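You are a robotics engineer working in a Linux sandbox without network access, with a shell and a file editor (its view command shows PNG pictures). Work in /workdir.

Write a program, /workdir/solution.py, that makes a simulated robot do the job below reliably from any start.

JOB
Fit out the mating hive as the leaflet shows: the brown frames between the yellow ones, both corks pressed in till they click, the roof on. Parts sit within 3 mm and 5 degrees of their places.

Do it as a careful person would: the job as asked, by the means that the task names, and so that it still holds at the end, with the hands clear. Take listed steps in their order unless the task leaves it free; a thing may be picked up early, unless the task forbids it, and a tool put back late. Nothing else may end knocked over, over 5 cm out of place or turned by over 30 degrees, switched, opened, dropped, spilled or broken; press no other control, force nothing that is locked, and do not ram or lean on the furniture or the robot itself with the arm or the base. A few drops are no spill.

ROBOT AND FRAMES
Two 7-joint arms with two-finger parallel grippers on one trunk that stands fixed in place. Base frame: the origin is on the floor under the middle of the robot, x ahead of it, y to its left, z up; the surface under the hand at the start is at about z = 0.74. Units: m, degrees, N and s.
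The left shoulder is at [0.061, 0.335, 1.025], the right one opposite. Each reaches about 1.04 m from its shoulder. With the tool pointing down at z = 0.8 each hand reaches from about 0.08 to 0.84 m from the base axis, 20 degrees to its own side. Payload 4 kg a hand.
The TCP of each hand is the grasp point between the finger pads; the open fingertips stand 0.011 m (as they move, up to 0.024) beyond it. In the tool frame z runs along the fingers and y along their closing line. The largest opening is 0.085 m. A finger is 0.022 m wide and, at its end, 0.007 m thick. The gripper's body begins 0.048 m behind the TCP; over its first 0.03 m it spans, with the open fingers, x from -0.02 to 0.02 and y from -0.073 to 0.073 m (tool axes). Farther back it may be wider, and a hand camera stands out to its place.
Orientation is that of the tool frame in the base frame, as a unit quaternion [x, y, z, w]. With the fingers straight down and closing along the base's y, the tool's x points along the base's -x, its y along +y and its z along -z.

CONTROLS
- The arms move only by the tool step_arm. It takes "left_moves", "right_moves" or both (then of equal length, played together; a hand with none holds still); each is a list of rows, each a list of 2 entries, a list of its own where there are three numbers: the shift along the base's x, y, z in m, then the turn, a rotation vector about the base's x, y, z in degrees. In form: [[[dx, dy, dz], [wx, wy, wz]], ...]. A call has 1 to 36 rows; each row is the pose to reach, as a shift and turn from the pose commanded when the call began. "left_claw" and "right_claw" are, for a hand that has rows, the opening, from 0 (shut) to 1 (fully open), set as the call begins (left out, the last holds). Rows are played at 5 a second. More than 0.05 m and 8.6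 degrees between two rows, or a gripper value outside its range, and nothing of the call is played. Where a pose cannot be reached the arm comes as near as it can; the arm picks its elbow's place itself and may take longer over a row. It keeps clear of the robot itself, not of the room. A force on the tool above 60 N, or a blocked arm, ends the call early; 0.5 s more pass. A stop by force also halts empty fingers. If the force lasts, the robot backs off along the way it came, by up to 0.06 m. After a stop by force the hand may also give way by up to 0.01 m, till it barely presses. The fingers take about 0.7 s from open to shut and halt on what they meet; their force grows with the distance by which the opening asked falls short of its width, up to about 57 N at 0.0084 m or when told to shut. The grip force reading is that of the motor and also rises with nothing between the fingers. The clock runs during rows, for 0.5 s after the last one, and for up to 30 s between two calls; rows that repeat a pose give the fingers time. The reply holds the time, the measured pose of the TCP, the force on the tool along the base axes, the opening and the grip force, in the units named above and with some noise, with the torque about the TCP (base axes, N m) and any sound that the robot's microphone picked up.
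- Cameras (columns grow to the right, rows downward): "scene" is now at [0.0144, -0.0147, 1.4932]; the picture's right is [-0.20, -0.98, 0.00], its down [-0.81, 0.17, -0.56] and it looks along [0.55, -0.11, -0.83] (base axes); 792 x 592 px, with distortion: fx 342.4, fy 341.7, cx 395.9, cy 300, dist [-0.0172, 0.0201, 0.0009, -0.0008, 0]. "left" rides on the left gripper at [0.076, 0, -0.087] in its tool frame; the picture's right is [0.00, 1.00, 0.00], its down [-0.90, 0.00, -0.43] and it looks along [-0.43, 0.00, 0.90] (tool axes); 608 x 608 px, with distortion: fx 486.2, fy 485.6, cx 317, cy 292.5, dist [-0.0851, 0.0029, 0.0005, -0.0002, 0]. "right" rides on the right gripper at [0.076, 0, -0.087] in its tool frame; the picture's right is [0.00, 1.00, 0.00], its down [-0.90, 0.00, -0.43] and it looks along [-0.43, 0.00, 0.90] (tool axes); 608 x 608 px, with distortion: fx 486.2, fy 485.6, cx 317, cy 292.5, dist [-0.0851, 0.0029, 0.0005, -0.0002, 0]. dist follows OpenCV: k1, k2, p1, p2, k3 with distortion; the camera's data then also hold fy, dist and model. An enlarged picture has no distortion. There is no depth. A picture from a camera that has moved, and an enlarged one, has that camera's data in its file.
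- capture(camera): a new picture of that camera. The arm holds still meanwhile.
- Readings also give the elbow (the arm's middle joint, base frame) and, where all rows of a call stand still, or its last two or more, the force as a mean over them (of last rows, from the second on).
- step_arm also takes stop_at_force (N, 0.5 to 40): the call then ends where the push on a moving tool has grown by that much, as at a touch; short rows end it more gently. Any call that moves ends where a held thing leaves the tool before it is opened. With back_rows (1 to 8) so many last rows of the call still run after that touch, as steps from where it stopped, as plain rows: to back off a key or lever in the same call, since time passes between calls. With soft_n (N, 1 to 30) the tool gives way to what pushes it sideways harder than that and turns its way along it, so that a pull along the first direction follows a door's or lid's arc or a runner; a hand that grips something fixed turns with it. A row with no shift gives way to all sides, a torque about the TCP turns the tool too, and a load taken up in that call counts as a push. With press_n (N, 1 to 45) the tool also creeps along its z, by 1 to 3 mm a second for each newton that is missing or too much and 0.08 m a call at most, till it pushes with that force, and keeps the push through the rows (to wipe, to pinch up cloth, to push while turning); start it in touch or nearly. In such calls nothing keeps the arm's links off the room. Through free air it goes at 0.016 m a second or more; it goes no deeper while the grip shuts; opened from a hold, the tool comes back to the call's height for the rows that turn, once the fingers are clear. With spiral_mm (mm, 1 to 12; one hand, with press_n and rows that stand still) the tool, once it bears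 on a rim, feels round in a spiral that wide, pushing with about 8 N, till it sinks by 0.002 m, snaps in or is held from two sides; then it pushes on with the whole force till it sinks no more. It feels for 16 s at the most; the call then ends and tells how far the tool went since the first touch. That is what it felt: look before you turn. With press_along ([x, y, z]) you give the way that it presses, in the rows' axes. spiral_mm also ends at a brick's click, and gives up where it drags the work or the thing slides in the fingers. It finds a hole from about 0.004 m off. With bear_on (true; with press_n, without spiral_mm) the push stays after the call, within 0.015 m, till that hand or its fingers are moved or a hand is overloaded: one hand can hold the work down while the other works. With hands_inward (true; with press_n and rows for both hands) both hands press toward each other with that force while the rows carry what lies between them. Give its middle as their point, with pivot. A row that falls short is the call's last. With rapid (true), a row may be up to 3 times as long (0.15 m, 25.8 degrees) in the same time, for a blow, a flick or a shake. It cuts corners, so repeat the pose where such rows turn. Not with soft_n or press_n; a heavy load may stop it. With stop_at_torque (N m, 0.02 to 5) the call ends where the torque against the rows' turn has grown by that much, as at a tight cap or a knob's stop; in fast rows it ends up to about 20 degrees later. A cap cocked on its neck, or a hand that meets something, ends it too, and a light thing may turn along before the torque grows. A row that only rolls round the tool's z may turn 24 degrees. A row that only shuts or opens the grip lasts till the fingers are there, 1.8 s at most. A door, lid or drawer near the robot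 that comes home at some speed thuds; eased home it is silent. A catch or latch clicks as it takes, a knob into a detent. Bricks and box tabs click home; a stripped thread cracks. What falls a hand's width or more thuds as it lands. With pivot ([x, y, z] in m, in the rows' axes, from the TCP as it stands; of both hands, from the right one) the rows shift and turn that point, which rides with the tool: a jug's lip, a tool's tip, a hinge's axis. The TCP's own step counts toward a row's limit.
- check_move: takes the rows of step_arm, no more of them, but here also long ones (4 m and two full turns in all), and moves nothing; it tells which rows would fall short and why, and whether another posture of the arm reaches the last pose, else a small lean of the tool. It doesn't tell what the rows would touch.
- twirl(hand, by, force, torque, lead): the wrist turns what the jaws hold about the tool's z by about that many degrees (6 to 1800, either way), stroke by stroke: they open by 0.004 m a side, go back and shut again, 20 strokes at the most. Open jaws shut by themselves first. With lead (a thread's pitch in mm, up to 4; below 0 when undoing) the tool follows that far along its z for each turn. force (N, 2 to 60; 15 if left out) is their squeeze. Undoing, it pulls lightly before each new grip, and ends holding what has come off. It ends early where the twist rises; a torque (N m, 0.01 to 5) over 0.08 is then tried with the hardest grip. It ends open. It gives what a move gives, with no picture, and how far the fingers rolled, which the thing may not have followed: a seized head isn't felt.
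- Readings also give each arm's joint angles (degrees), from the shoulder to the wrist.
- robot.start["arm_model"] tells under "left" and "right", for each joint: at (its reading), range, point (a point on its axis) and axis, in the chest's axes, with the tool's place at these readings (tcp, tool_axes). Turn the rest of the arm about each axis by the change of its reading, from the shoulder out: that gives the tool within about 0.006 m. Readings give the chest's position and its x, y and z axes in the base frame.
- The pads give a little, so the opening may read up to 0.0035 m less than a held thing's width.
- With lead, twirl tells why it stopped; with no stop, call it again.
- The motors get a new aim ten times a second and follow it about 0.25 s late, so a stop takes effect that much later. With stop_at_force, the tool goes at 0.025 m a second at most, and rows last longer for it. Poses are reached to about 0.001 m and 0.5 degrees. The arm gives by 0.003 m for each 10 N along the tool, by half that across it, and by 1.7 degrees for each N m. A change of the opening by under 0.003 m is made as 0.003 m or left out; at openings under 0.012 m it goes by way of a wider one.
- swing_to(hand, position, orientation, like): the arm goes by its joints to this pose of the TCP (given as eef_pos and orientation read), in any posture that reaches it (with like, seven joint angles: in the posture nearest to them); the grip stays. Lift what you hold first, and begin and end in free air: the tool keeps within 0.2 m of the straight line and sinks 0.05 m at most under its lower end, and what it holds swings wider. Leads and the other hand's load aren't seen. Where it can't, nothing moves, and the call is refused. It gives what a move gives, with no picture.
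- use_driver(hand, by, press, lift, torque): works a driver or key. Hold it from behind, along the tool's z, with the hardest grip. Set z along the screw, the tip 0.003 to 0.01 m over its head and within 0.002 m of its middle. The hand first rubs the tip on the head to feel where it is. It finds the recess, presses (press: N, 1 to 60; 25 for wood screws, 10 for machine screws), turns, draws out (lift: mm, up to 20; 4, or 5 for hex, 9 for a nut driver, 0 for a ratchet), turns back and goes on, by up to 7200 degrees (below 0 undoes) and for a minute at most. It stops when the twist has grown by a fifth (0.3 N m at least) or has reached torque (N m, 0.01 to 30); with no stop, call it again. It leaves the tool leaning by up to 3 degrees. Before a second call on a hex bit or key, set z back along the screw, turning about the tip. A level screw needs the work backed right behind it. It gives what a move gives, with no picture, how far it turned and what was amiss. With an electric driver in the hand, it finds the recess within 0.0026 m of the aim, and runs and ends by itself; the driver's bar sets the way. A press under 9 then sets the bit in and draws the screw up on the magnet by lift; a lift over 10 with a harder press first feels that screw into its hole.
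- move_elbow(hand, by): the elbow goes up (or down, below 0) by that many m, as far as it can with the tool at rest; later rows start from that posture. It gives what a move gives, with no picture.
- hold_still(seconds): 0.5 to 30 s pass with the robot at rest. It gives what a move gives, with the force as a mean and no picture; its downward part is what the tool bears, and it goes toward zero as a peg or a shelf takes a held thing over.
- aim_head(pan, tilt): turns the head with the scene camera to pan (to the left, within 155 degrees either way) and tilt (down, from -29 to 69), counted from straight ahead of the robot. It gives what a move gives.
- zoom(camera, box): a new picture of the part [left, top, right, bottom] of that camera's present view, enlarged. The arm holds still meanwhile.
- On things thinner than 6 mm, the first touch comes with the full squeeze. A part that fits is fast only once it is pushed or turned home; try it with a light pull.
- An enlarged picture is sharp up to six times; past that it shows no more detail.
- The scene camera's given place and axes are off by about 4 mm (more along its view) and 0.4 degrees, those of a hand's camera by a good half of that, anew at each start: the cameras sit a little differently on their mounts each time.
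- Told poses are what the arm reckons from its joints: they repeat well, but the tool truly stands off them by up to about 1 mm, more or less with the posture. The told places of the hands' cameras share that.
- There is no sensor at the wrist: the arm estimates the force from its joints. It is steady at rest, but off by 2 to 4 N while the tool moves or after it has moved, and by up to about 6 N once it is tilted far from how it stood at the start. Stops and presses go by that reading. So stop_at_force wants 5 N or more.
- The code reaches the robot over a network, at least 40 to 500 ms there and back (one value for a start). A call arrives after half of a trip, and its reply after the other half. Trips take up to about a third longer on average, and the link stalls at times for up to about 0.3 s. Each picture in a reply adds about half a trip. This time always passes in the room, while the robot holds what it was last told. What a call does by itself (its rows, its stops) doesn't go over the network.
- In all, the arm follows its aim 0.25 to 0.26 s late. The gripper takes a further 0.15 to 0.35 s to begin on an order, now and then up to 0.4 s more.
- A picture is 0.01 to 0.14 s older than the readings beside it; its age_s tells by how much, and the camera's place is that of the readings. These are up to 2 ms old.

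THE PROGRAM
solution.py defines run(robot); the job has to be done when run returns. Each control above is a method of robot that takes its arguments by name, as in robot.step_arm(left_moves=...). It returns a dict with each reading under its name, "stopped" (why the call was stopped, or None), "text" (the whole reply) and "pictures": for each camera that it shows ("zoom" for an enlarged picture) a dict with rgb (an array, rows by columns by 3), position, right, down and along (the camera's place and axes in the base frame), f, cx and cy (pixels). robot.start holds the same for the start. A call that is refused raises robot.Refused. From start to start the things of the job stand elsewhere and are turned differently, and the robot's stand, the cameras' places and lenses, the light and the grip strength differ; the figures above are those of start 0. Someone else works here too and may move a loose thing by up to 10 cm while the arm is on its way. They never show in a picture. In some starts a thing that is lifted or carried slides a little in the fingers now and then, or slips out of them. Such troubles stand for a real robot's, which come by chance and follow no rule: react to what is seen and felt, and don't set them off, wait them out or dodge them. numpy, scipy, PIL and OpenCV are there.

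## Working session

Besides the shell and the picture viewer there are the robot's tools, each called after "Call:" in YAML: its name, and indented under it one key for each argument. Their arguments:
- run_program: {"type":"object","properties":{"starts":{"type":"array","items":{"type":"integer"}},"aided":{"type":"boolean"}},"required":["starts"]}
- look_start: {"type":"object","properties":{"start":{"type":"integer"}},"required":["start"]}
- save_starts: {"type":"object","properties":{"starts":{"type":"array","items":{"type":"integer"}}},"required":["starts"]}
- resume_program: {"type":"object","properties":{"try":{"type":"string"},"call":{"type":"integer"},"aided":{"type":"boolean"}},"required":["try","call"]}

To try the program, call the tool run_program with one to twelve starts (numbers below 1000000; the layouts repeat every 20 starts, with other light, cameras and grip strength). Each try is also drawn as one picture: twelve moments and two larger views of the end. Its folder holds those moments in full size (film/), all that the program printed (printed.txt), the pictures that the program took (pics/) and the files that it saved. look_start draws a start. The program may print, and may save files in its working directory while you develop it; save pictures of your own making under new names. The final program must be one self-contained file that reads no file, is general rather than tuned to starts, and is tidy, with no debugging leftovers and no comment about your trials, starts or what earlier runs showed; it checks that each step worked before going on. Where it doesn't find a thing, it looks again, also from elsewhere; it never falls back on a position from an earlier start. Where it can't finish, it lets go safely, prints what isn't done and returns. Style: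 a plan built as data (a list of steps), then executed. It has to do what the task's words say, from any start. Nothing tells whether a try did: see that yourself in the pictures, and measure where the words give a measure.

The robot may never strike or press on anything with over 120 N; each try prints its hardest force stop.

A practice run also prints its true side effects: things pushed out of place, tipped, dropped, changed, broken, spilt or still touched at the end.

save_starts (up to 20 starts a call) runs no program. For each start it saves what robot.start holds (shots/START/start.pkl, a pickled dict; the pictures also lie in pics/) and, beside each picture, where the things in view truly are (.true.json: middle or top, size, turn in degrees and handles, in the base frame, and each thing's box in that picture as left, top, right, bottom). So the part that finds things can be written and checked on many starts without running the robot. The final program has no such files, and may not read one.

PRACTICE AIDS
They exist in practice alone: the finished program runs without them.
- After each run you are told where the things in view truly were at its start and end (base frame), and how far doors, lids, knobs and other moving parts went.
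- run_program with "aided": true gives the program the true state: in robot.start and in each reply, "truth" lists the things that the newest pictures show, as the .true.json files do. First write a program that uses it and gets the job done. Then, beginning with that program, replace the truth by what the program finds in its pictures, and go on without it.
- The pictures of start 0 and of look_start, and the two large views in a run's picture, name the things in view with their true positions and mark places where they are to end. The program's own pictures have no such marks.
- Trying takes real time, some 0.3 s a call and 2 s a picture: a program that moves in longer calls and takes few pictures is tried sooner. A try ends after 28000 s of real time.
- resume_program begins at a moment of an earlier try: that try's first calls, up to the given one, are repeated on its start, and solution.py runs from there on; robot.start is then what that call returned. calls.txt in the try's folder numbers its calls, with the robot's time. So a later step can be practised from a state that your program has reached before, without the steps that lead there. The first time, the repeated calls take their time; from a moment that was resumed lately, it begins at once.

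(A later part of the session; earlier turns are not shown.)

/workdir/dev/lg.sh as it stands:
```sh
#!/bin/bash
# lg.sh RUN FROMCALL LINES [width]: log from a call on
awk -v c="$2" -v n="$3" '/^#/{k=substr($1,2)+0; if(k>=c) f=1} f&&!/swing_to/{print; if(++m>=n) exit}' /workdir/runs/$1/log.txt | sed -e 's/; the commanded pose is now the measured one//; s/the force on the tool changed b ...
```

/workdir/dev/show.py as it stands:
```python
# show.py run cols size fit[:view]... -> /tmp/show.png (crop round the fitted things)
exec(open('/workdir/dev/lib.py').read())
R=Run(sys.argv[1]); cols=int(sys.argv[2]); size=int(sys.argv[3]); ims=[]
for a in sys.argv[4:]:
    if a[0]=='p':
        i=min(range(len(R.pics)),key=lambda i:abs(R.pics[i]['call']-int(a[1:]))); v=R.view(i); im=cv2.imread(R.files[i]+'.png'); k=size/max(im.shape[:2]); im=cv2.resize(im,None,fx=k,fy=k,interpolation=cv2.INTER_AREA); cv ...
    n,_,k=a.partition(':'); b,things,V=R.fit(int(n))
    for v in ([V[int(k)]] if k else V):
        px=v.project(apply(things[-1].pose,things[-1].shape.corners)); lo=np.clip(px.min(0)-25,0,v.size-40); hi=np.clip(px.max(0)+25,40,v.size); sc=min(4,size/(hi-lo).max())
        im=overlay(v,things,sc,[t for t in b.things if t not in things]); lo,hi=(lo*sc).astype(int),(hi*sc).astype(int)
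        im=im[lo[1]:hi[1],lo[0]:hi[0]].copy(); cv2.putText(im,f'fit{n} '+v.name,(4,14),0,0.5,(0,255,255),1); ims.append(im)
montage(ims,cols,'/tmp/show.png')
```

```bash
cd /workdir && dev/brief.sh 029_start303 365 75 190; cat dev/brief.sh
```

```text
[373]   search158 on_table second cork 0.54 (300,-185,751) yaw 0 up(0.00,-0.00,1.00) e(-0.5,-0.2,-0.0) 0.2s
[382]  > put second cork left cost 0.4 (0, 0, 16) tilt 0 strain 0.0 crowd 0.4 drop 0 swivel 0
[383]PRINT second cork: the crown board has shifted
[383]  > set_aside
[388]#388 t901 L n21 d(0.0,0.0,-50.0) force=8.0 at(440,160,776) err(-0.1,-0.3,9.4) 0.3deg F(-2,-1,-2) gap32.0 STOP stopped in row 17 (left hand): the force on the tool changed by as much as 
[391]  > take crown board left cost 0.0 (0, 0, 19) tilt 0 strain 0.0 crowd 0.0 drop 0 swivel 0
[397]   search173 on_table hive 0.59 (477,-70,802) yaw 89 up(0.00,0.00,1.00) e(25.9,2.8,0.2)/-0.4 1.6s
[397]PRINT crown board: it lies elsewhere than was thought
[397]  > take crown board right cost 1.0 (0, 0, 19) tilt 0 strain 1.0 crowd 0.0 drop 0 swivel 0
[413]  > put crown board right cost 0.0 (0, 0, 19) tilt 0 strain 0.0 crowd 0.0 drop 0 swivel 0
[433]   change 709 marks (475,11,872) (443,160,740) (460,-151,884)
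[438]   search197 at second cork 0.71 (469,6,876) yaw 88 up(0.01,0.02,1.00) e(-0.5,-0.4,-0.3) 0.1s
[438]   search197 on_table second cork 0.50 (440,159,751) yaw -180 up(-0.00,0.00,1.00) e(-0.3,-1.0,-0.1) 1.7s
[438]   search197 on_table second cork 0.50 (440,159,751) yaw 0 up(0.00,-0.00,1.00) e(-0.3,-1.0,-0.1) 1.8s
[438]   search197 at second cork 0.61 (469,6,876) yaw 88 up(0.01,0.02,1.00) e(-0.5,-0.4,-0.3) 0.1s
[441]   search198 at second cork 0.68 (469,6,876) yaw 88 up(0.02,0.02,1.00) e(-0.6,-0.3,-0.3) 0.1s
[441]   search198 at second cork 0.58 (469,6,876) yaw 88 up(0.03,0.02,1.00) e(-0.6,-0.3,-0.3) 0.2s
[441]   search198 anyhow second cork 0.60 (469,5,876) yaw 91 up(-0.07,0.10,0.99) e(-0.9,-0.7,-0.1) 10.5s
[444]   search201 on_table hive 0.70 (452,-73,802) yaw -91 up(0.00,0.00,1.00) e(0.6,0.1,0.3)/-0.4 1.3s
[444]PRINT second cork: the second cork is not where it was
[449]   change 689 marks (446,163,740) (471,9,879) (468,-152,872)
[453]   search208 on_table second cork 0.48 (440,159,751) yaw 0 up(0.00,-0.00,1.00) e(-0.3,-0.8,0.1) 1.6s
[453]   search208 on_table second cork 0.48 (440,159,751) yaw 0 up(0.00,-0.00,1.00) e(-0.3,-0.8,0.1) 1.7s
[453]   search208 at second cork 0.49 (440,159,752) yaw 0 up(0.02,-0.03,1.00) e(-0.3,-1.1,0.7) 0.1s
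[453]   search208 anyhow second cork 0.49 (439,159,752) yaw -157 up(0.00,-0.01,1.00) e(-0.5,-0.9,0.7) 6.0s
[453]   search208 anyhow second cork 0.50 (440,159,751) yaw 45 up(0.01,-0.11,0.99) e(0.1,-1.3,0.5) 9.6s
[456]   search209 on_table second cork 0.50 (440,159,751) yaw -0 up(0.00,0.00,1.00) e(-0.1,-0.7,0.0) 1.9s
[456]   search209 at second cork 0.51 (440,159,751) yaw -0 up(0.05,0.02,1.00) e(0.1,-0.5,0.1) 0.1s
[456]   search209 anyhow second cork 0.51 (440,159,751) yaw -11 up(0.10,-0.07,0.99) e(0.2,-1.2,0.0) 5.1s
[456]  > take second cork right cost 0.4 (0, 0, 16) tilt 0 strain 0.0 crowd 0.0 drop 0 swivel 0
[473]  > put second cork right cost 0.4 (0, 0, 16) tilt 0 strain 0.0 crowd 0.4 drop 0 swivel 0
[484]  > press
[494]#494 t1165 R n14 d(0.0,0.0,-19.9) force=8.0 at(466,-151,913) err(0.3,0.0,9.0) 0.1deg F(1,1,1) gap0.0 STOP stopped in row 13 (right hand): the force on the tool changed by as much as was
[501]  > take roof right cost 0.1 (0, 0, 76) tilt 0 strain 0.1 crowd 0.0 drop 0 swivel 0
[519]  > put roof right cost 0.0 (0, 0, 76) tilt 0 strain 0.0 crowd 0.0 drop 0 swivel 0
[535]PRINT The hive is fitted out.
#!/bin/bash
# brief.sh RUN FROMCALL LINES [width]: only decisions, searches and troubles
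awk -v c="$2" -v n="$3" '/^#/{k=substr($1,2)+0; if(k>=c) f=1} f&&(/^  >|PRINT|REFUSED|change|Error|STOP.*(block|over|left the)/||/search.* 0\.[4-9]/){print "["k"]" $0; if(++m>=n) exit}' /workdir/runs/$1/log.txt | cut -c1-${4:-150} | uniq -f1
```

```bash
cd /workdir && dev/lg.sh 029_start304 455 130 175 | grep -v "tol4\|n3 d" | head -110
```

```text
#458 t927 L n9 d(0.0,0.0,86.2)  at(527,-65,971) err(0.5,0.4,-1.0) 0.1deg F(-0,1,-1) gap0.0
#459 t929 L n1 d(0.0,0.0,0.0) claw=1.0 at(527,-65,971) err(0.5,0.7,-0.8) 0.3deg F(0,1,-1) gap84.8
   fit181 tol1.5 hive 0.71 mv0.2/0.1 e(0.7,-0.5,0.0)/0.7 | crown board 0.75 mv2.4/0.3 e(0.3,-0.3,-0.0)/0.6 | second cork 0.69 mv3.4/0.5 e(0.3,-0.2,-0.3)
===== done second cork True miss 0.7 mm 1.6 deg
===== crown board cpu 71
  > take crown board left cost 0.0 (0, 0, 19) tilt 0 strain 0.0 crowd 0.0 drop 0 swivel 0
#463 t936 L n19 d(-246.9,615.3,148.7)  at(279,550,1119) err(-0.7,0.0,-0.6) 0.2deg F(-0,0,0) gap84.8 j(-23,-1,22,94,0,87,25)
#467 t941 L n1 d(0.0,0.0,0.0) claw=0.35 at(280,550,1120) err(0.0,0.0,-0.1) 0.0deg F(-0,0,0) gap30.4
#468 t945 L n18 d(250.4,-538.0,-117.4)  at(531,12,1002) err(0.2,-0.2,-0.8) 0.3deg F(-1,1,-1) gap30.4 j(25,39,-19,60,12,82,50)
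   fit182 tol1.5 hive 0.00 mv0.2/0.1 e(0.7,-0.7,-0.0)/0.6 | crown board 0.76 mv0.3/0.1 e(0.3,-0.5,-0.2)/0.6
   search184 on_table hive 0.77 (544,12,802) yaw 89 up(0.00,0.00,1.00) e(28.0,1.4,0.1)/0.6 1.4s
   fit185 tol1.5 hive 0.00 mv0.1/0.0 e(28.0,1.4,0.0)/0.7 | crown board 0.75 mv0.1/0.2 e(0.3,-0.5,-0.2)/0.6
PRINT crown board: it lies elsewhere than was thought
===== crown board cpu 73
  > take crown board left cost 1.0 (0, 0, 19) tilt 0 strain 1.0 crowd 0.0 drop 0 swivel 0
#471 t953 L n18 d(-250.4,538.3,117.2)  at(280,551,1120) err(-0.5,0.7,0.2) 0.2deg F(0,0,0) gap30.4 j(-24,-1,22,94,0,87,25)
#475 t957 L n1 d(0.0,0.0,0.0) claw=0.35 at(280,550,1120) err(0.0,0.0,0.0) 0.0deg F(0,-0,-0) gap30.4
#476 t962 L n18 d(250.5,-539.0,-117.2)  at(530,11,1002) err(-0.2,-0.4,-0.3) 0.5deg F(-0,1,-0) gap30.4 j(32,38,-4,60,3,82,-124)
   fit186 tol1.5 hive 0.00 mv0.5/0.0 e(27.7,1.1,0.0)/0.6 | crown board 0.74 mv0.5/0.1 e(0.0,-0.9,-0.3)/0.6
   search188 on_table hive 0.19 (515,-41,802) yaw -91 up(-0.00,-0.00,1.00) e(-1.4,-51.9,0.0)/0.6 1.2s
#479 t970 L n26 d(-0.2,-0.3,-75.1) force=8.0 at(530,10,927) err(0.1,-0.9,-0.2) 0.3deg F(1,-0,-1) gap30.4
   fit189 tol1.5 hive 0.00 mv0.1/0.0 e(28.0,1.4,0.0)/0.7 | crown board 0.66 mv0.1/0.1 e(0.0,-0.9,-0.2)/0.6
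#482 t978 L n16 d(-0.0,0.2,-24.8) force=8.0 at(530,11,902) err(0.2,-0.3,-0.5) 0.3deg F(0,0,-0) gap30.4
#483 t980 L n1 d(0.0,0.0,0.0) claw=0.0 at(530,11,903) err(0.2,-0.2,0.5) 0.2deg F(1,1,1) gap14.0
#484 t982 L n10 d(0.0,0.0,100.0)  at(530,11,1004) err(-0.2,0.2,0.8) 0.2deg F(1,1,-1) gap14.0
===== crown board cpu 77
  > put crown board left cost 0.0 (0, 0, 19) tilt 0 strain 0.0 crowd 0.0 drop 0 swivel 0
#485 t984 L n4 d(-2.1,1.7,-69.9)  at(528,12,933) err(-0.0,-0.8,0.1) 0.1deg F(-1,0,-2) gap14.0
   fit192 tol1.5 crown board 0.69 mv0.9/0.3 e(0.1,-0.3,-0.2)/-0.2 inhand(0.7,0.1,0.4,-0.2,0.1,-0.1)
   fit193 tol1.5 hive 0.56 mv5.3/0.2 e(32.5,-1.3,-0.1)/0.7
   fit194 tol0.8 hive 0.56 mv0.5/0.0 e(32.2,-1.7,-0.1)/0.7 | crown board 0.69 mv0.0/0.0 e(0.1,-0.3,-0.2)/-0.2 inhand(0.8,0.1,0.4,-0.2,0.1,-0.1)
#489 t987 L n1 d(3.8,-3.7,0.1)  at(532,9,933) err(-0.1,0.0,-0.4) 0.1deg F(0,2,-2) gap14.0
   fit195 tol1.5 crown board 0.71 mv0.1/0.0 e(-0.2,-0.2,-0.5)/-0.2 inhand(0.7,0.1,0.4,-0.2,0.1,-0.1)
   fit196 tol1.5 hive 0.58 mv0.6/0.0 e(32.8,-1.4,-0.0)/0.7
   fit197 tol0.8 hive 0.58 mv0.4/0.0 e(32.3,-1.5,-0.1)/0.7 | crown board 0.71 mv0.0/0.0 e(-0.2,-0.2,-0.6)/-0.2 inhand(0.7,0.1,0.4,-0.2,0.1,-0.1)
#493 t993 L n16 d(0.3,0.2,-21.9) force=8.0 at(532,9,912) err(0.4,-0.3,0.2) 0.1deg F(0,1,-2) gap14.0
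   fit198 tol1.5 crown board 0.76 mv0.1/0.1 e(-0.5,-0.3,0.3)/-0.2 inhand(0.8,0.1,0.4,-0.2,0.1,-0.1)
   fit199 tol1.5 hive 0.55 mv0.6/0.0 e(32.9,-1.4,-0.1)/0.7
   search201 on_table hive 0.54 (549,9,802) yaw 89 up(0.00,0.00,1.00) e(33.2,-1.6,0.1)/0.6 1.6s
   fit202 tol0.8 hive 0.54 mv0.4/0.0 e(32.5,-1.5,-0.1)/0.7 | crown board 0.76 mv0.0/0.0 e(-0.5,-0.3,0.3)/-0.2 inhand(0.8,0.1,0.4,-0.2,0.1,-0.1)
#497 t1000 L n8 d(0.1,-0.1,-8.7) force=8.0 at(532,9,904) err(0.3,-0.1,0.9) 0.1deg F(-0,1,1) gap14.0
#498 t1001 L n1 d(0.0,0.0,0.0) claw=0.21 at(533,9,902) err(0.4,-0.1,-0.7) 0.1deg F(-0,1,-1) gap18.0
#499 t1004 L n9 d(0.0,0.0,80.0)  at(532,9,982) err(-0.4,-0.2,-0.2) 0.1deg F(0,0,-1) gap18.0
   fit203 tol1.5 hive 0.54 mv0.5/0.2 e(32.4,-1.8,0.1)/0.8 | crown board 0.73 mv0.6/0.3 e(0.2,-0.7,-0.3)/-0.2
   search205 on_table hive 0.32 (515,-22,802) yaw -91 up(0.00,-0.00,1.00) e(-0.6,-33.1,0.0)/0.7 1.0s
===== done crown board True miss 0.4 mm 0.2 deg
===== roof cpu 82
  > take roof right cost 0.0 (0, 0, 76) tilt 0 strain 0.0 crowd 0.0 drop 0 swivel 0
#503 t1012 L n18 d(-252.2,541.0,137.4)  at(280,550,1121) err(-0.4,0.3,0.6) 0.3deg F(0,1,-1) gap18.0 j(-24,-1,22,94,0,87,25)
#507 t1016 R n1 d(0.0,0.0,0.0) claw=0.38 at(280,-550,1120) err(-0.1,0.6,0.3) 0.0deg F(-1,-0,-0) gap32.0
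#508 t1020 R n15 d(122.7,252.2,-134.7)  at(402,-297,985) err(-0.4,1.0,0.2) 0.2deg F(-0,-0,1) gap32.0 j(-16,10,-25,108,5,63,71)
   fit206 tol1.5 roof 0.56 mv1.7/0.0 e(0.1,-0.5,0.4)/-0.2
#511 t1029 R n36 d(-1.6,0.4,-123.7) force=8.0 at(401,-297,862) err(-0.2,0.2,0.2) 0.2deg F(-0,-0,1) gap32.0 j(-11,22,-21,121,13,39,63)
#512 t1030 R n1 d(0.0,-0.0,-1.5) force=8.0 at(400,-297,860) err(-0.5,0.4,-0.2) 0.2deg F(1,-1,2) gap32.0
   fit207 tol1.5 roof 0.53 mv0.2/0.0 e(0.0,-0.3,0.5)/-0.2
#515 t1037 R n16 d(0.1,0.1,-24.8) force=8.0 at(401,-298,835) err(0.3,-0.1,0.2) 0.2deg F(-0,0,1) gap32.0
#516 t1038 R n1 d(0.0,0.0,0.0) claw=0.0 at(401,-298,835) err(0.0,-0.2,0.2) 0.2deg F(-0,1,3) gap16.0
#517 t1041 R n7 d(0.0,0.0,40.0)  at(401,-297,876) err(-0.3,0.1,0.5) 0.1deg F(0,-1,-3) gap16.0
===== roof cpu 84
  > put roof right cost 0.0 (0, 0, 76) tilt 0 strain 0.0 crowd 0.0 drop 0 swivel 0
#518 t1044 R n14 d(131.5,307.0,128.9)  at(533,10,1004) err(0.1,0.4,0.3) 0.3deg F(-1,-0,-2) gap16.0 j(23,43,-29,56,19,85,42)
   fit210 tol1.5 roof 0.66 mv0.6/0.2 e(0.5,-0.9,-0.1)/0.0 inhand(0.4,0.1,0.5,-0.0,0.1,-0.1)
   fit211 tol1.5 hive 0.57 mv1.1/0.0 e(33.3,-1.3,0.1)/0.8 | crown board 0.79 mv1.2/0.1 e(1.4,-0.3,-0.1)/-0.1
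   fit212 tol0.8 hive 0.57 mv0.1/0.0 e(33.2,-1.4,0.1)/0.8 | crown board 0.79 mv0.1/0.0 e(1.3,-0.3,0.0)/-0.1 | roof 0.66 mv0.0/0.0 e(0.5,-0.9,-0.1)/0.0 inhand(0.4,0.1,0.5,-0.0,
#522 t1051 R n18 d(0.7,-0.0,-30.5) force=8.0 at(534,10,974) err(0.4,-0.1,-0.1) 0.3deg F(1,-1,-2) gap16.0
   fit213 tol1.5 roof 0.60 mv0.2/0.0 e(0.6,-0.4,-0.1)/0.5 inhand(0.2,0.1,0.4,-0.0,0.1,-0.2)
   fit214 tol1.5 hive 0.53 mv0.1/0.1 e(33.2,-1.4,0.1)/0.7
   search216 on_table hive 0.69 (517,10,802) yaw -91 up(0.00,0.00,1.00) e(1.1,-0.6,-0.0)/0.8 1.7s
   fit217 tol1.5 hive 0.71 mv0.1/0.0 e(1.1,-0.6,0.1)/0.7
   fit218 tol0.8 hive 0.71 mv0.1/0.0 e(1.2,-0.7,0.1)/0.7 | roof 0.60 mv0.0/0.0 e(0.6,-0.4,-0.1)/0.5 inhand(0.3,0.1,0.5,-0.0,0.1,-0.2)
#526 t1061 R n23 d(-0.1,0.6,-0.0)  at(533,10,974) err(0.0,0.3,0.3) 0.2deg F(0,-0,-2) gap16.0
   fit219 tol1.5 roof 0.60 mv0.4/0.4 e(0.3,-0.0,-0.4)/0.2 inhand(0.5,-0.0,0.7,-0.1,0.2,-0.5)
   fit220 tol1.5 hive 0.61 mv0.1/0.0 e(1.2,-0.6,0.1)/0.7
   fit221 tol0.8 hive 0.61 mv0.0/0.0 e(1.2,-0.6,0.0)/0.7 | roof 0.60 mv0.0/0.0 e(0.3,0.0,-0.5)/0.2 inhand(0.4,-0.0,0.7,-0.1,0.2,-0.5)
#530 t1066 R n17 d(-0.1,0.2,-24.4) force=8.0 at(534,11,968) err(0.4,0.2,18.4) 0.2deg F(1,1,-1) gap16.0 STOP row 11 (right hand): force; the commanded pose now lies on the row'
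   fit222 tol1.5 roof 0.60 mv0.4/0.2 e(0.2,-0.6,0.3)/0.7 inhand(0.3,-0.2,0.5,0.0,0.0,-0.4)
   fit223 tol1.5 hive 0.61 mv0.0/0.0 e(1.2,-0.6,0.1)/0.7
   fit224 tol0.8 hive 0.61 mv0.1/0.0 e(1.2,-0.6,0.0)/0.7 | roof 0.60 mv0.0/0.0 e(0.2,-0.6,0.3)/0.7 inhand(0.3,-0.2,0.5,0.0,0.0,-0.4)
#535 t1072 R n17 d(-0.4,-0.3,-24.7) force=8.0 at(533,10,968) err(-0.2,-0.1,18.5) 0.1deg F(0,0,-2) gap16.0 STOP row 10 (right hand): force; the commanded pose now lies on the r
   fit225 tol1.5 roof 0.60 mv0.1/0.1 e(0.8,0.1,0.2)/0.6 inhand(0.2,-0.2,0.5,0.1,0.0,-0.4)
   fit226 tol1.5 hive 0.61 mv0.1/0.0 e(1.2,-0.6,0.1)/0.7
   fit227 tol0.8 hive 0.61 mv0.1/0.0 e(1.0,-0.6,0.1)/0.7 | roof 0.60 mv0.0/0.0 e(0.8,0.1,0.2)/0.6 inhand(0.2,-0.2,0.5,0.1,0.0,-0.4)
#540 t1079 R n17 d(0.0,-0.8,-24.4) force=8.0 at(533,9,967) err(-0.1,-0.0,18.4) 0.1deg F(1,-0,-1) gap16.0 STOP row 10 (right hand): force; the commanded pose now lies on the ro
   fit228 tol1.5 roof 0.59 mv0.1/0.0 e(0.9,-0.9,-0.1)/0.6 inhand(0.3,-0.2,0.5,0.1,0.0,-0.4)
   fit229 tol1.5 hive 0.60 mv0.2/0.0 e(1.2,-0.6,0.0)/0.7
   fit230 tol0.8 hive 0.60 mv0.1/0.0 e(1.1,-0.6,0.0)/0.7 | roof 0.59 mv0.0/0.0 e(0.9,-0.8,-0.1)/0.6 inhand(0.2,-0.2,0.5,0.1,0.0,-0.4)
#545 t1086 R n18 d(0.1,1.7,-24.5) force=8.0 at(533,11,968) err(0.1,-0.1,18.7) 0.2deg F(1,-0,-1) gap16.0 STOP row 12 (right hand): force; the commanded pose now lies on the row
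   fit231 tol1.5 roof 0.60 mv0.2/0.0 e(0.1,-0.1,0.1)/0.6 inhand(0.4,-0.2,0.5,0.1,0.1,-0.3)
   fit232 tol1.5 hive 0.61 mv0.1/0.0 e(1.2,-0.6,0.1)/0.7
   fit233 tol0.8 hive 0.61 mv0.1/0.0 e(1.2,-0.6,0.1)/0.7 | roof 0.60 mv0.0/0.0 e(0.1,-0.1,0.0)/0.6 inhand(0.4,-0.2,0.5,0.1,0.1,-0.3)
#550 t1092 R n17 d(1.0,-0.6,-24.3) force=8.0 at(534,10,968) err(0.1,0.1,18.5) 0.2deg F(-0,-1,-2) gap16.0 STOP row 11 (right hand): force; the commanded pose now lies on the ro
   fit234 tol1.5 roof 0.60 mv0.2/0.0 e(0.1,0.1,-0.1)/0.5 inhand(0.2,-0.2,0.5,0.1,0.1,-0.3)
   fit235 tol1.5 hive 0.61 mv0.1/0.0 e(1.2,-0.6,0.1)/0.7
   fit236 tol0.8 hive 0.61 mv0.1/0.0 e(1.1,-0.6,0.0)/0.7 | roof 0.60 mv0.0/0.0 e(0.1,0.1,-0.1)/0.5 inhand(0.2,-0.2,0.5,0.1,0.1,-0.3)
#555 t1099 R n18 d(-2.2,-0.3,-24.5) force=8.0 at(531,10,968) err(-0.7,-0.0,18.6) 0.5deg F(-1,0,-2) gap16.0 STOP row 11 (right hand): force; the commanded pose now lies on the 
PRINT roof: it does not go in
#557 t1101 R n1 d(0.0,0.0,12.8)  at(532,10,986) err(1.0,-0.3,-0.3) 0.4deg F(-1,1,-4) gap16.0
===== roof cpu 91
  > put roof right cost 0.5 (0, 0, 76) tilt 0 strain 0.5 crowd 0.0 drop 0 swivel 0
   fit237 tol1.5 roof 0.64 mv0.4/0.1 e(0.3,-0.7,-0.3)/0.6 inhand(0.4,-0.0,0.6,0.0,0.2,-0.4)
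   fit238 tol1.5 hive 0.53 mv0.2/0.1 e(1.2,-0.6,0.0)/0.8 | crown board 0.16 mv0.9/0.3 e(1.3,1.2,-0.1)/-45.0
PRINT roof: the crown board is not where it was
===== crown board cpu 92
  > set_aside
#562 t1109 R n12 d(-193.4,-169.8,-128.5)  at(340,-160,876) err(0.3,-0.0,0.0) 0.5deg F(1,0,-3) gap16.0 j(36,17,5,123,-2,40,-75)
#563 t1113 R n21 d(-0.1,0.0,-50.0) force=8.0 at(339,-160,835) err(-0.2,-0.0,9.3) 0.3deg F(1,0,-2) gap16.0 STOP row 18 (right hand): force; the commanded pose now lies on the r
#564 t1114 R n1 d(0.0,0.0,0.0) claw=0.38 at(340,-160,835) err(0.1,0.2,0.1) 0.0deg F(1,0,1) gap32.4
#566 t1118 R n9 d(0.0,0.0,80.0)  at(340,-160,941) err(0.0,-0.2,0.6) 0.1deg F(1,-0,1) gap32.4
===== done crown board False miss 0.3 mm 0.2 deg
===== crown board cpu 92
```

```bash
cd /workdir && export OMP_NUM_THREADS=1 OPENBLAS_NUM_THREADS=1 && python3 dev/show.py 029_start304 3 520 p460 p461 p501 p520 p524 p528 p532 p559 p560 2>&1 | tail -3; dev/lg.sh 029_start304 424 42 175 | grep -v "tol4"
```

```text
#427 t885 L n17 d(-1.6,0.0,-20.5) force=8.0 at(529,-69,914) err(0.3,0.3,0.4) 0.3deg F(-0,1,-1) gap32.0
   fit176 tol1.5 second cork 0.59 mv0.3/0.4 e(0.2,-0.8,-0.5) inhand(0.7,0.0,0.5,0.0,-1.8,0.0)
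   fit177 tol1.5 hive 0.68 mv0.3/0.0 e(0.2,-0.6,0.1)/0.7 | crown board 0.77 mv0.2/0.1 e(-0.4,-0.2,-0.1)/-0.2
   fit178 tol0.8 hive 0.70 mv0.2/0.0 e(0.3,-0.5,0.1)/0.7 | crown board 0.78 mv0.1/0.0 e(-0.4,-0.1,-0.0)/-0.2 | second cork 0.60 mv0.1/0.0 e(0.3,-0.8,-0.5) inhand(0.8,0.1,0.6,0
#431 t890 L n12 d(-0.2,-0.1,-14.4) force=8.0 at(529,-70,902) err(0.1,-0.1,2.7) 0.3deg F(-1,2,4) gap32.0
#432 t892 L n1 d(0.0,0.0,0.0) claw=0.44 at(529,-70,900) err(0.3,-0.3,-0.5) 0.2deg F(0,0,-1) gap37.6
#433 t895 L n9 d(0.0,0.0,80.0)  at(529,-69,980) err(-0.3,0.1,-0.4) 0.1deg F(0,2,-1) gap37.6
   fit179 tol1.5 hive 0.70 mv0.2/0.0 e(0.2,-0.4,0.1)/0.7 | crown board 0.74 mv0.1/0.1 e(-0.4,0.0,0.1)/-0.1 | second cork 0.67 mv2.0/0.8 e(0.3,-0.3,-0.0)
===== done second cork False miss 1.9 mm 0.8 deg
===== second cork cpu 70
  > press
#437 t898 L n3 d(1.7,0.1,1.8)  at(530,-69,981) err(-0.5,-0.1,-0.4) 0.1deg F(-1,0,-2) gap37.6
   fit180 tol1.5 hive 0.70 mv0.3/0.0 e(0.5,-0.5,0.1)/0.7 | crown board 0.74 mv0.3/0.1 e(-0.1,-0.1,-0.0)/-0.0 | second cork 0.66 mv0.3/0.4 e(0.6,-0.4,-0.1)
#441 t902 L n1 d(0.0,0.0,0.0) claw=0.0 at(530,-69,982) err(-0.4,-0.1,-0.1) 0.1deg F(-1,0,-2) gap0.0
#442 t903 L n3 d(0.6,-0.0,-58.0)  at(531,-69,924) err(0.0,0.1,0.4) 0.2deg F(0,1,1) gap0.0
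#443 t906 L n14 d(-0.0,-0.0,-20.1) force=8.0 at(531,-70,912) err(-0.3,-0.2,8.8) 0.4deg F(0,1,1) gap0.0 STOP row 13 (left hand): force; the commanded pose now lies on the row's
#444 t908 L n3 d(-0.1,0.0,-2.0)  at(531,-70,912) err(0.3,-0.2,1.9) 0.0deg F(-0,1,3) gap0.0
#445 t909 L n3 d(-0.1,0.1,-2.0)  at(531,-70,912) err(0.4,-0.1,3.5) 0.3deg F(-1,1,6) gap0.0
#446 t910 L n3 d(-0.2,0.0,-2.0)  at(531,-70,912) err(0.5,-0.2,4.7) 0.2deg F(-2,3,9) gap0.0
#447 t912 L n3 d(-0.3,0.3,-2.0)  at(531,-70,912) err(0.7,-0.4,6.7) 0.5deg F(-1,3,10) gap0.0
#448 t913 L n3 d(-0.2,0.3,-2.0)  at(531,-70,912) err(0.9,-0.8,8.7) 0.5deg F(-2,4,13) gap0.0
#449 t914 L n3 d(-0.3,0.4,-2.0)  at(531,-70,912) err(1.2,-1.2,10.6) 0.7deg F(-2,3,15) gap0.0
#450 t916 L n3 d(-0.3,0.3,-2.0)  at(531,-70,912) err(1.6,-1.5,12.6) 0.7deg F(-2,3,18) gap0.0
#451 t917 L n3 d(-0.4,0.4,-2.0)  at(531,-70,912) err(1.9,-1.9,14.6) 0.8deg F(-1,3,20) gap0.0
#452 t918 L n3 d(-0.3,0.3,-2.0)  at(531,-70,912) err(2.2,-2.2,16.5) 0.9deg F(-2,3,23) gap0.0
#453 t920 L n3 d(-0.3,0.4,-2.0)  at(531,-70,912) err(2.5,-2.5,18.5) 1.1deg F(-2,3,26) gap0.0
#454 t921 L n3 d(-0.4,0.3,-2.0)  at(531,-70,912) err(2.8,-2.9,20.4) 1.2deg F(-2,3,28) gap0.0
#455 t922 L n3 d(-0.3,0.4,-2.0)  at(531,-70,912) err(3.1,-3.2,22.4) 1.4deg F(-2,3,30) gap0.0
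#456 t924 L n3 d(-0.4,0.3,-2.0)  at(531,-69,912) err(3.4,-3.5,24.3) 1.4deg F(-3,3,33) gap0.0
#457 t925 L n3 d(-0.5,0.4,-2.0)  at(530,-69,911) err(3.6,-3.5,25.2) 1.6deg F(-3,3,35) gap0.0 {'heard': 'snap'}
#458 t927 L n9 d(0.0,0.0,86.2)  at(527,-65,971) err(0.5,0.4,-1.0) 0.1deg F(-0,1,-1) gap0.0
#459 t929 L n1 d(0.0,0.0,0.0) claw=1.0 at(527,-65,971) err(0.5,0.7,-0.8) 0.3deg F(0,1,-1) gap84.8
   fit181 tol1.5 hive 0.71 mv0.2/0.1 e(0.7,-0.5,0.0)/0.7 | crown board 0.75 mv2.4/0.3 e(0.3,-0.3,-0.0)/0.6 | second cork 0.69 mv3.4/0.5 e(0.3,-0.2,-0.3)
===== done second cork True miss 0.7 mm 1.6 deg
===== crown board cpu 71
  > take crown board left cost 0.0 (0, 0, 19) tilt 0 strain 0.0 crowd 0.0 drop 0 swivel 0
#463 t936 L n19 d(-246.9,615.3,148.7)  at(279,550,1119) err(-0.7,0.0,-0.6) 0.2deg F(-0,0,0) gap84.8 j(-23,-1,22,94,0,87,25)
#467 t941 L n1 d(0.0,0.0,0.0) claw=0.35 at(280,550,1120) err(0.0,0.0,-0.1) 0.0deg F(-0,0,0) gap30.4
#468 t945 L n18 d(250.4,-538.0,-117.4)  at(531,12,1002) err(0.2,-0.2,-0.8) 0.3deg F(-1,1,-1) gap30.4 j(25,39,-19,60,12,82,50)
   fit182 tol1.5 hive 0.00 mv0.2/0.1 e(0.7,-0.7,-0.0)/0.6 | crown board 0.76 mv0.3/0.1 e(0.3,-0.5,-0.2)/0.6
   search184 on_table hive 0.77 (544,12,802) yaw 89 up(0.00,0.00,1.00) e(28.0,1.4,0.1)/0.6 1.4s
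```

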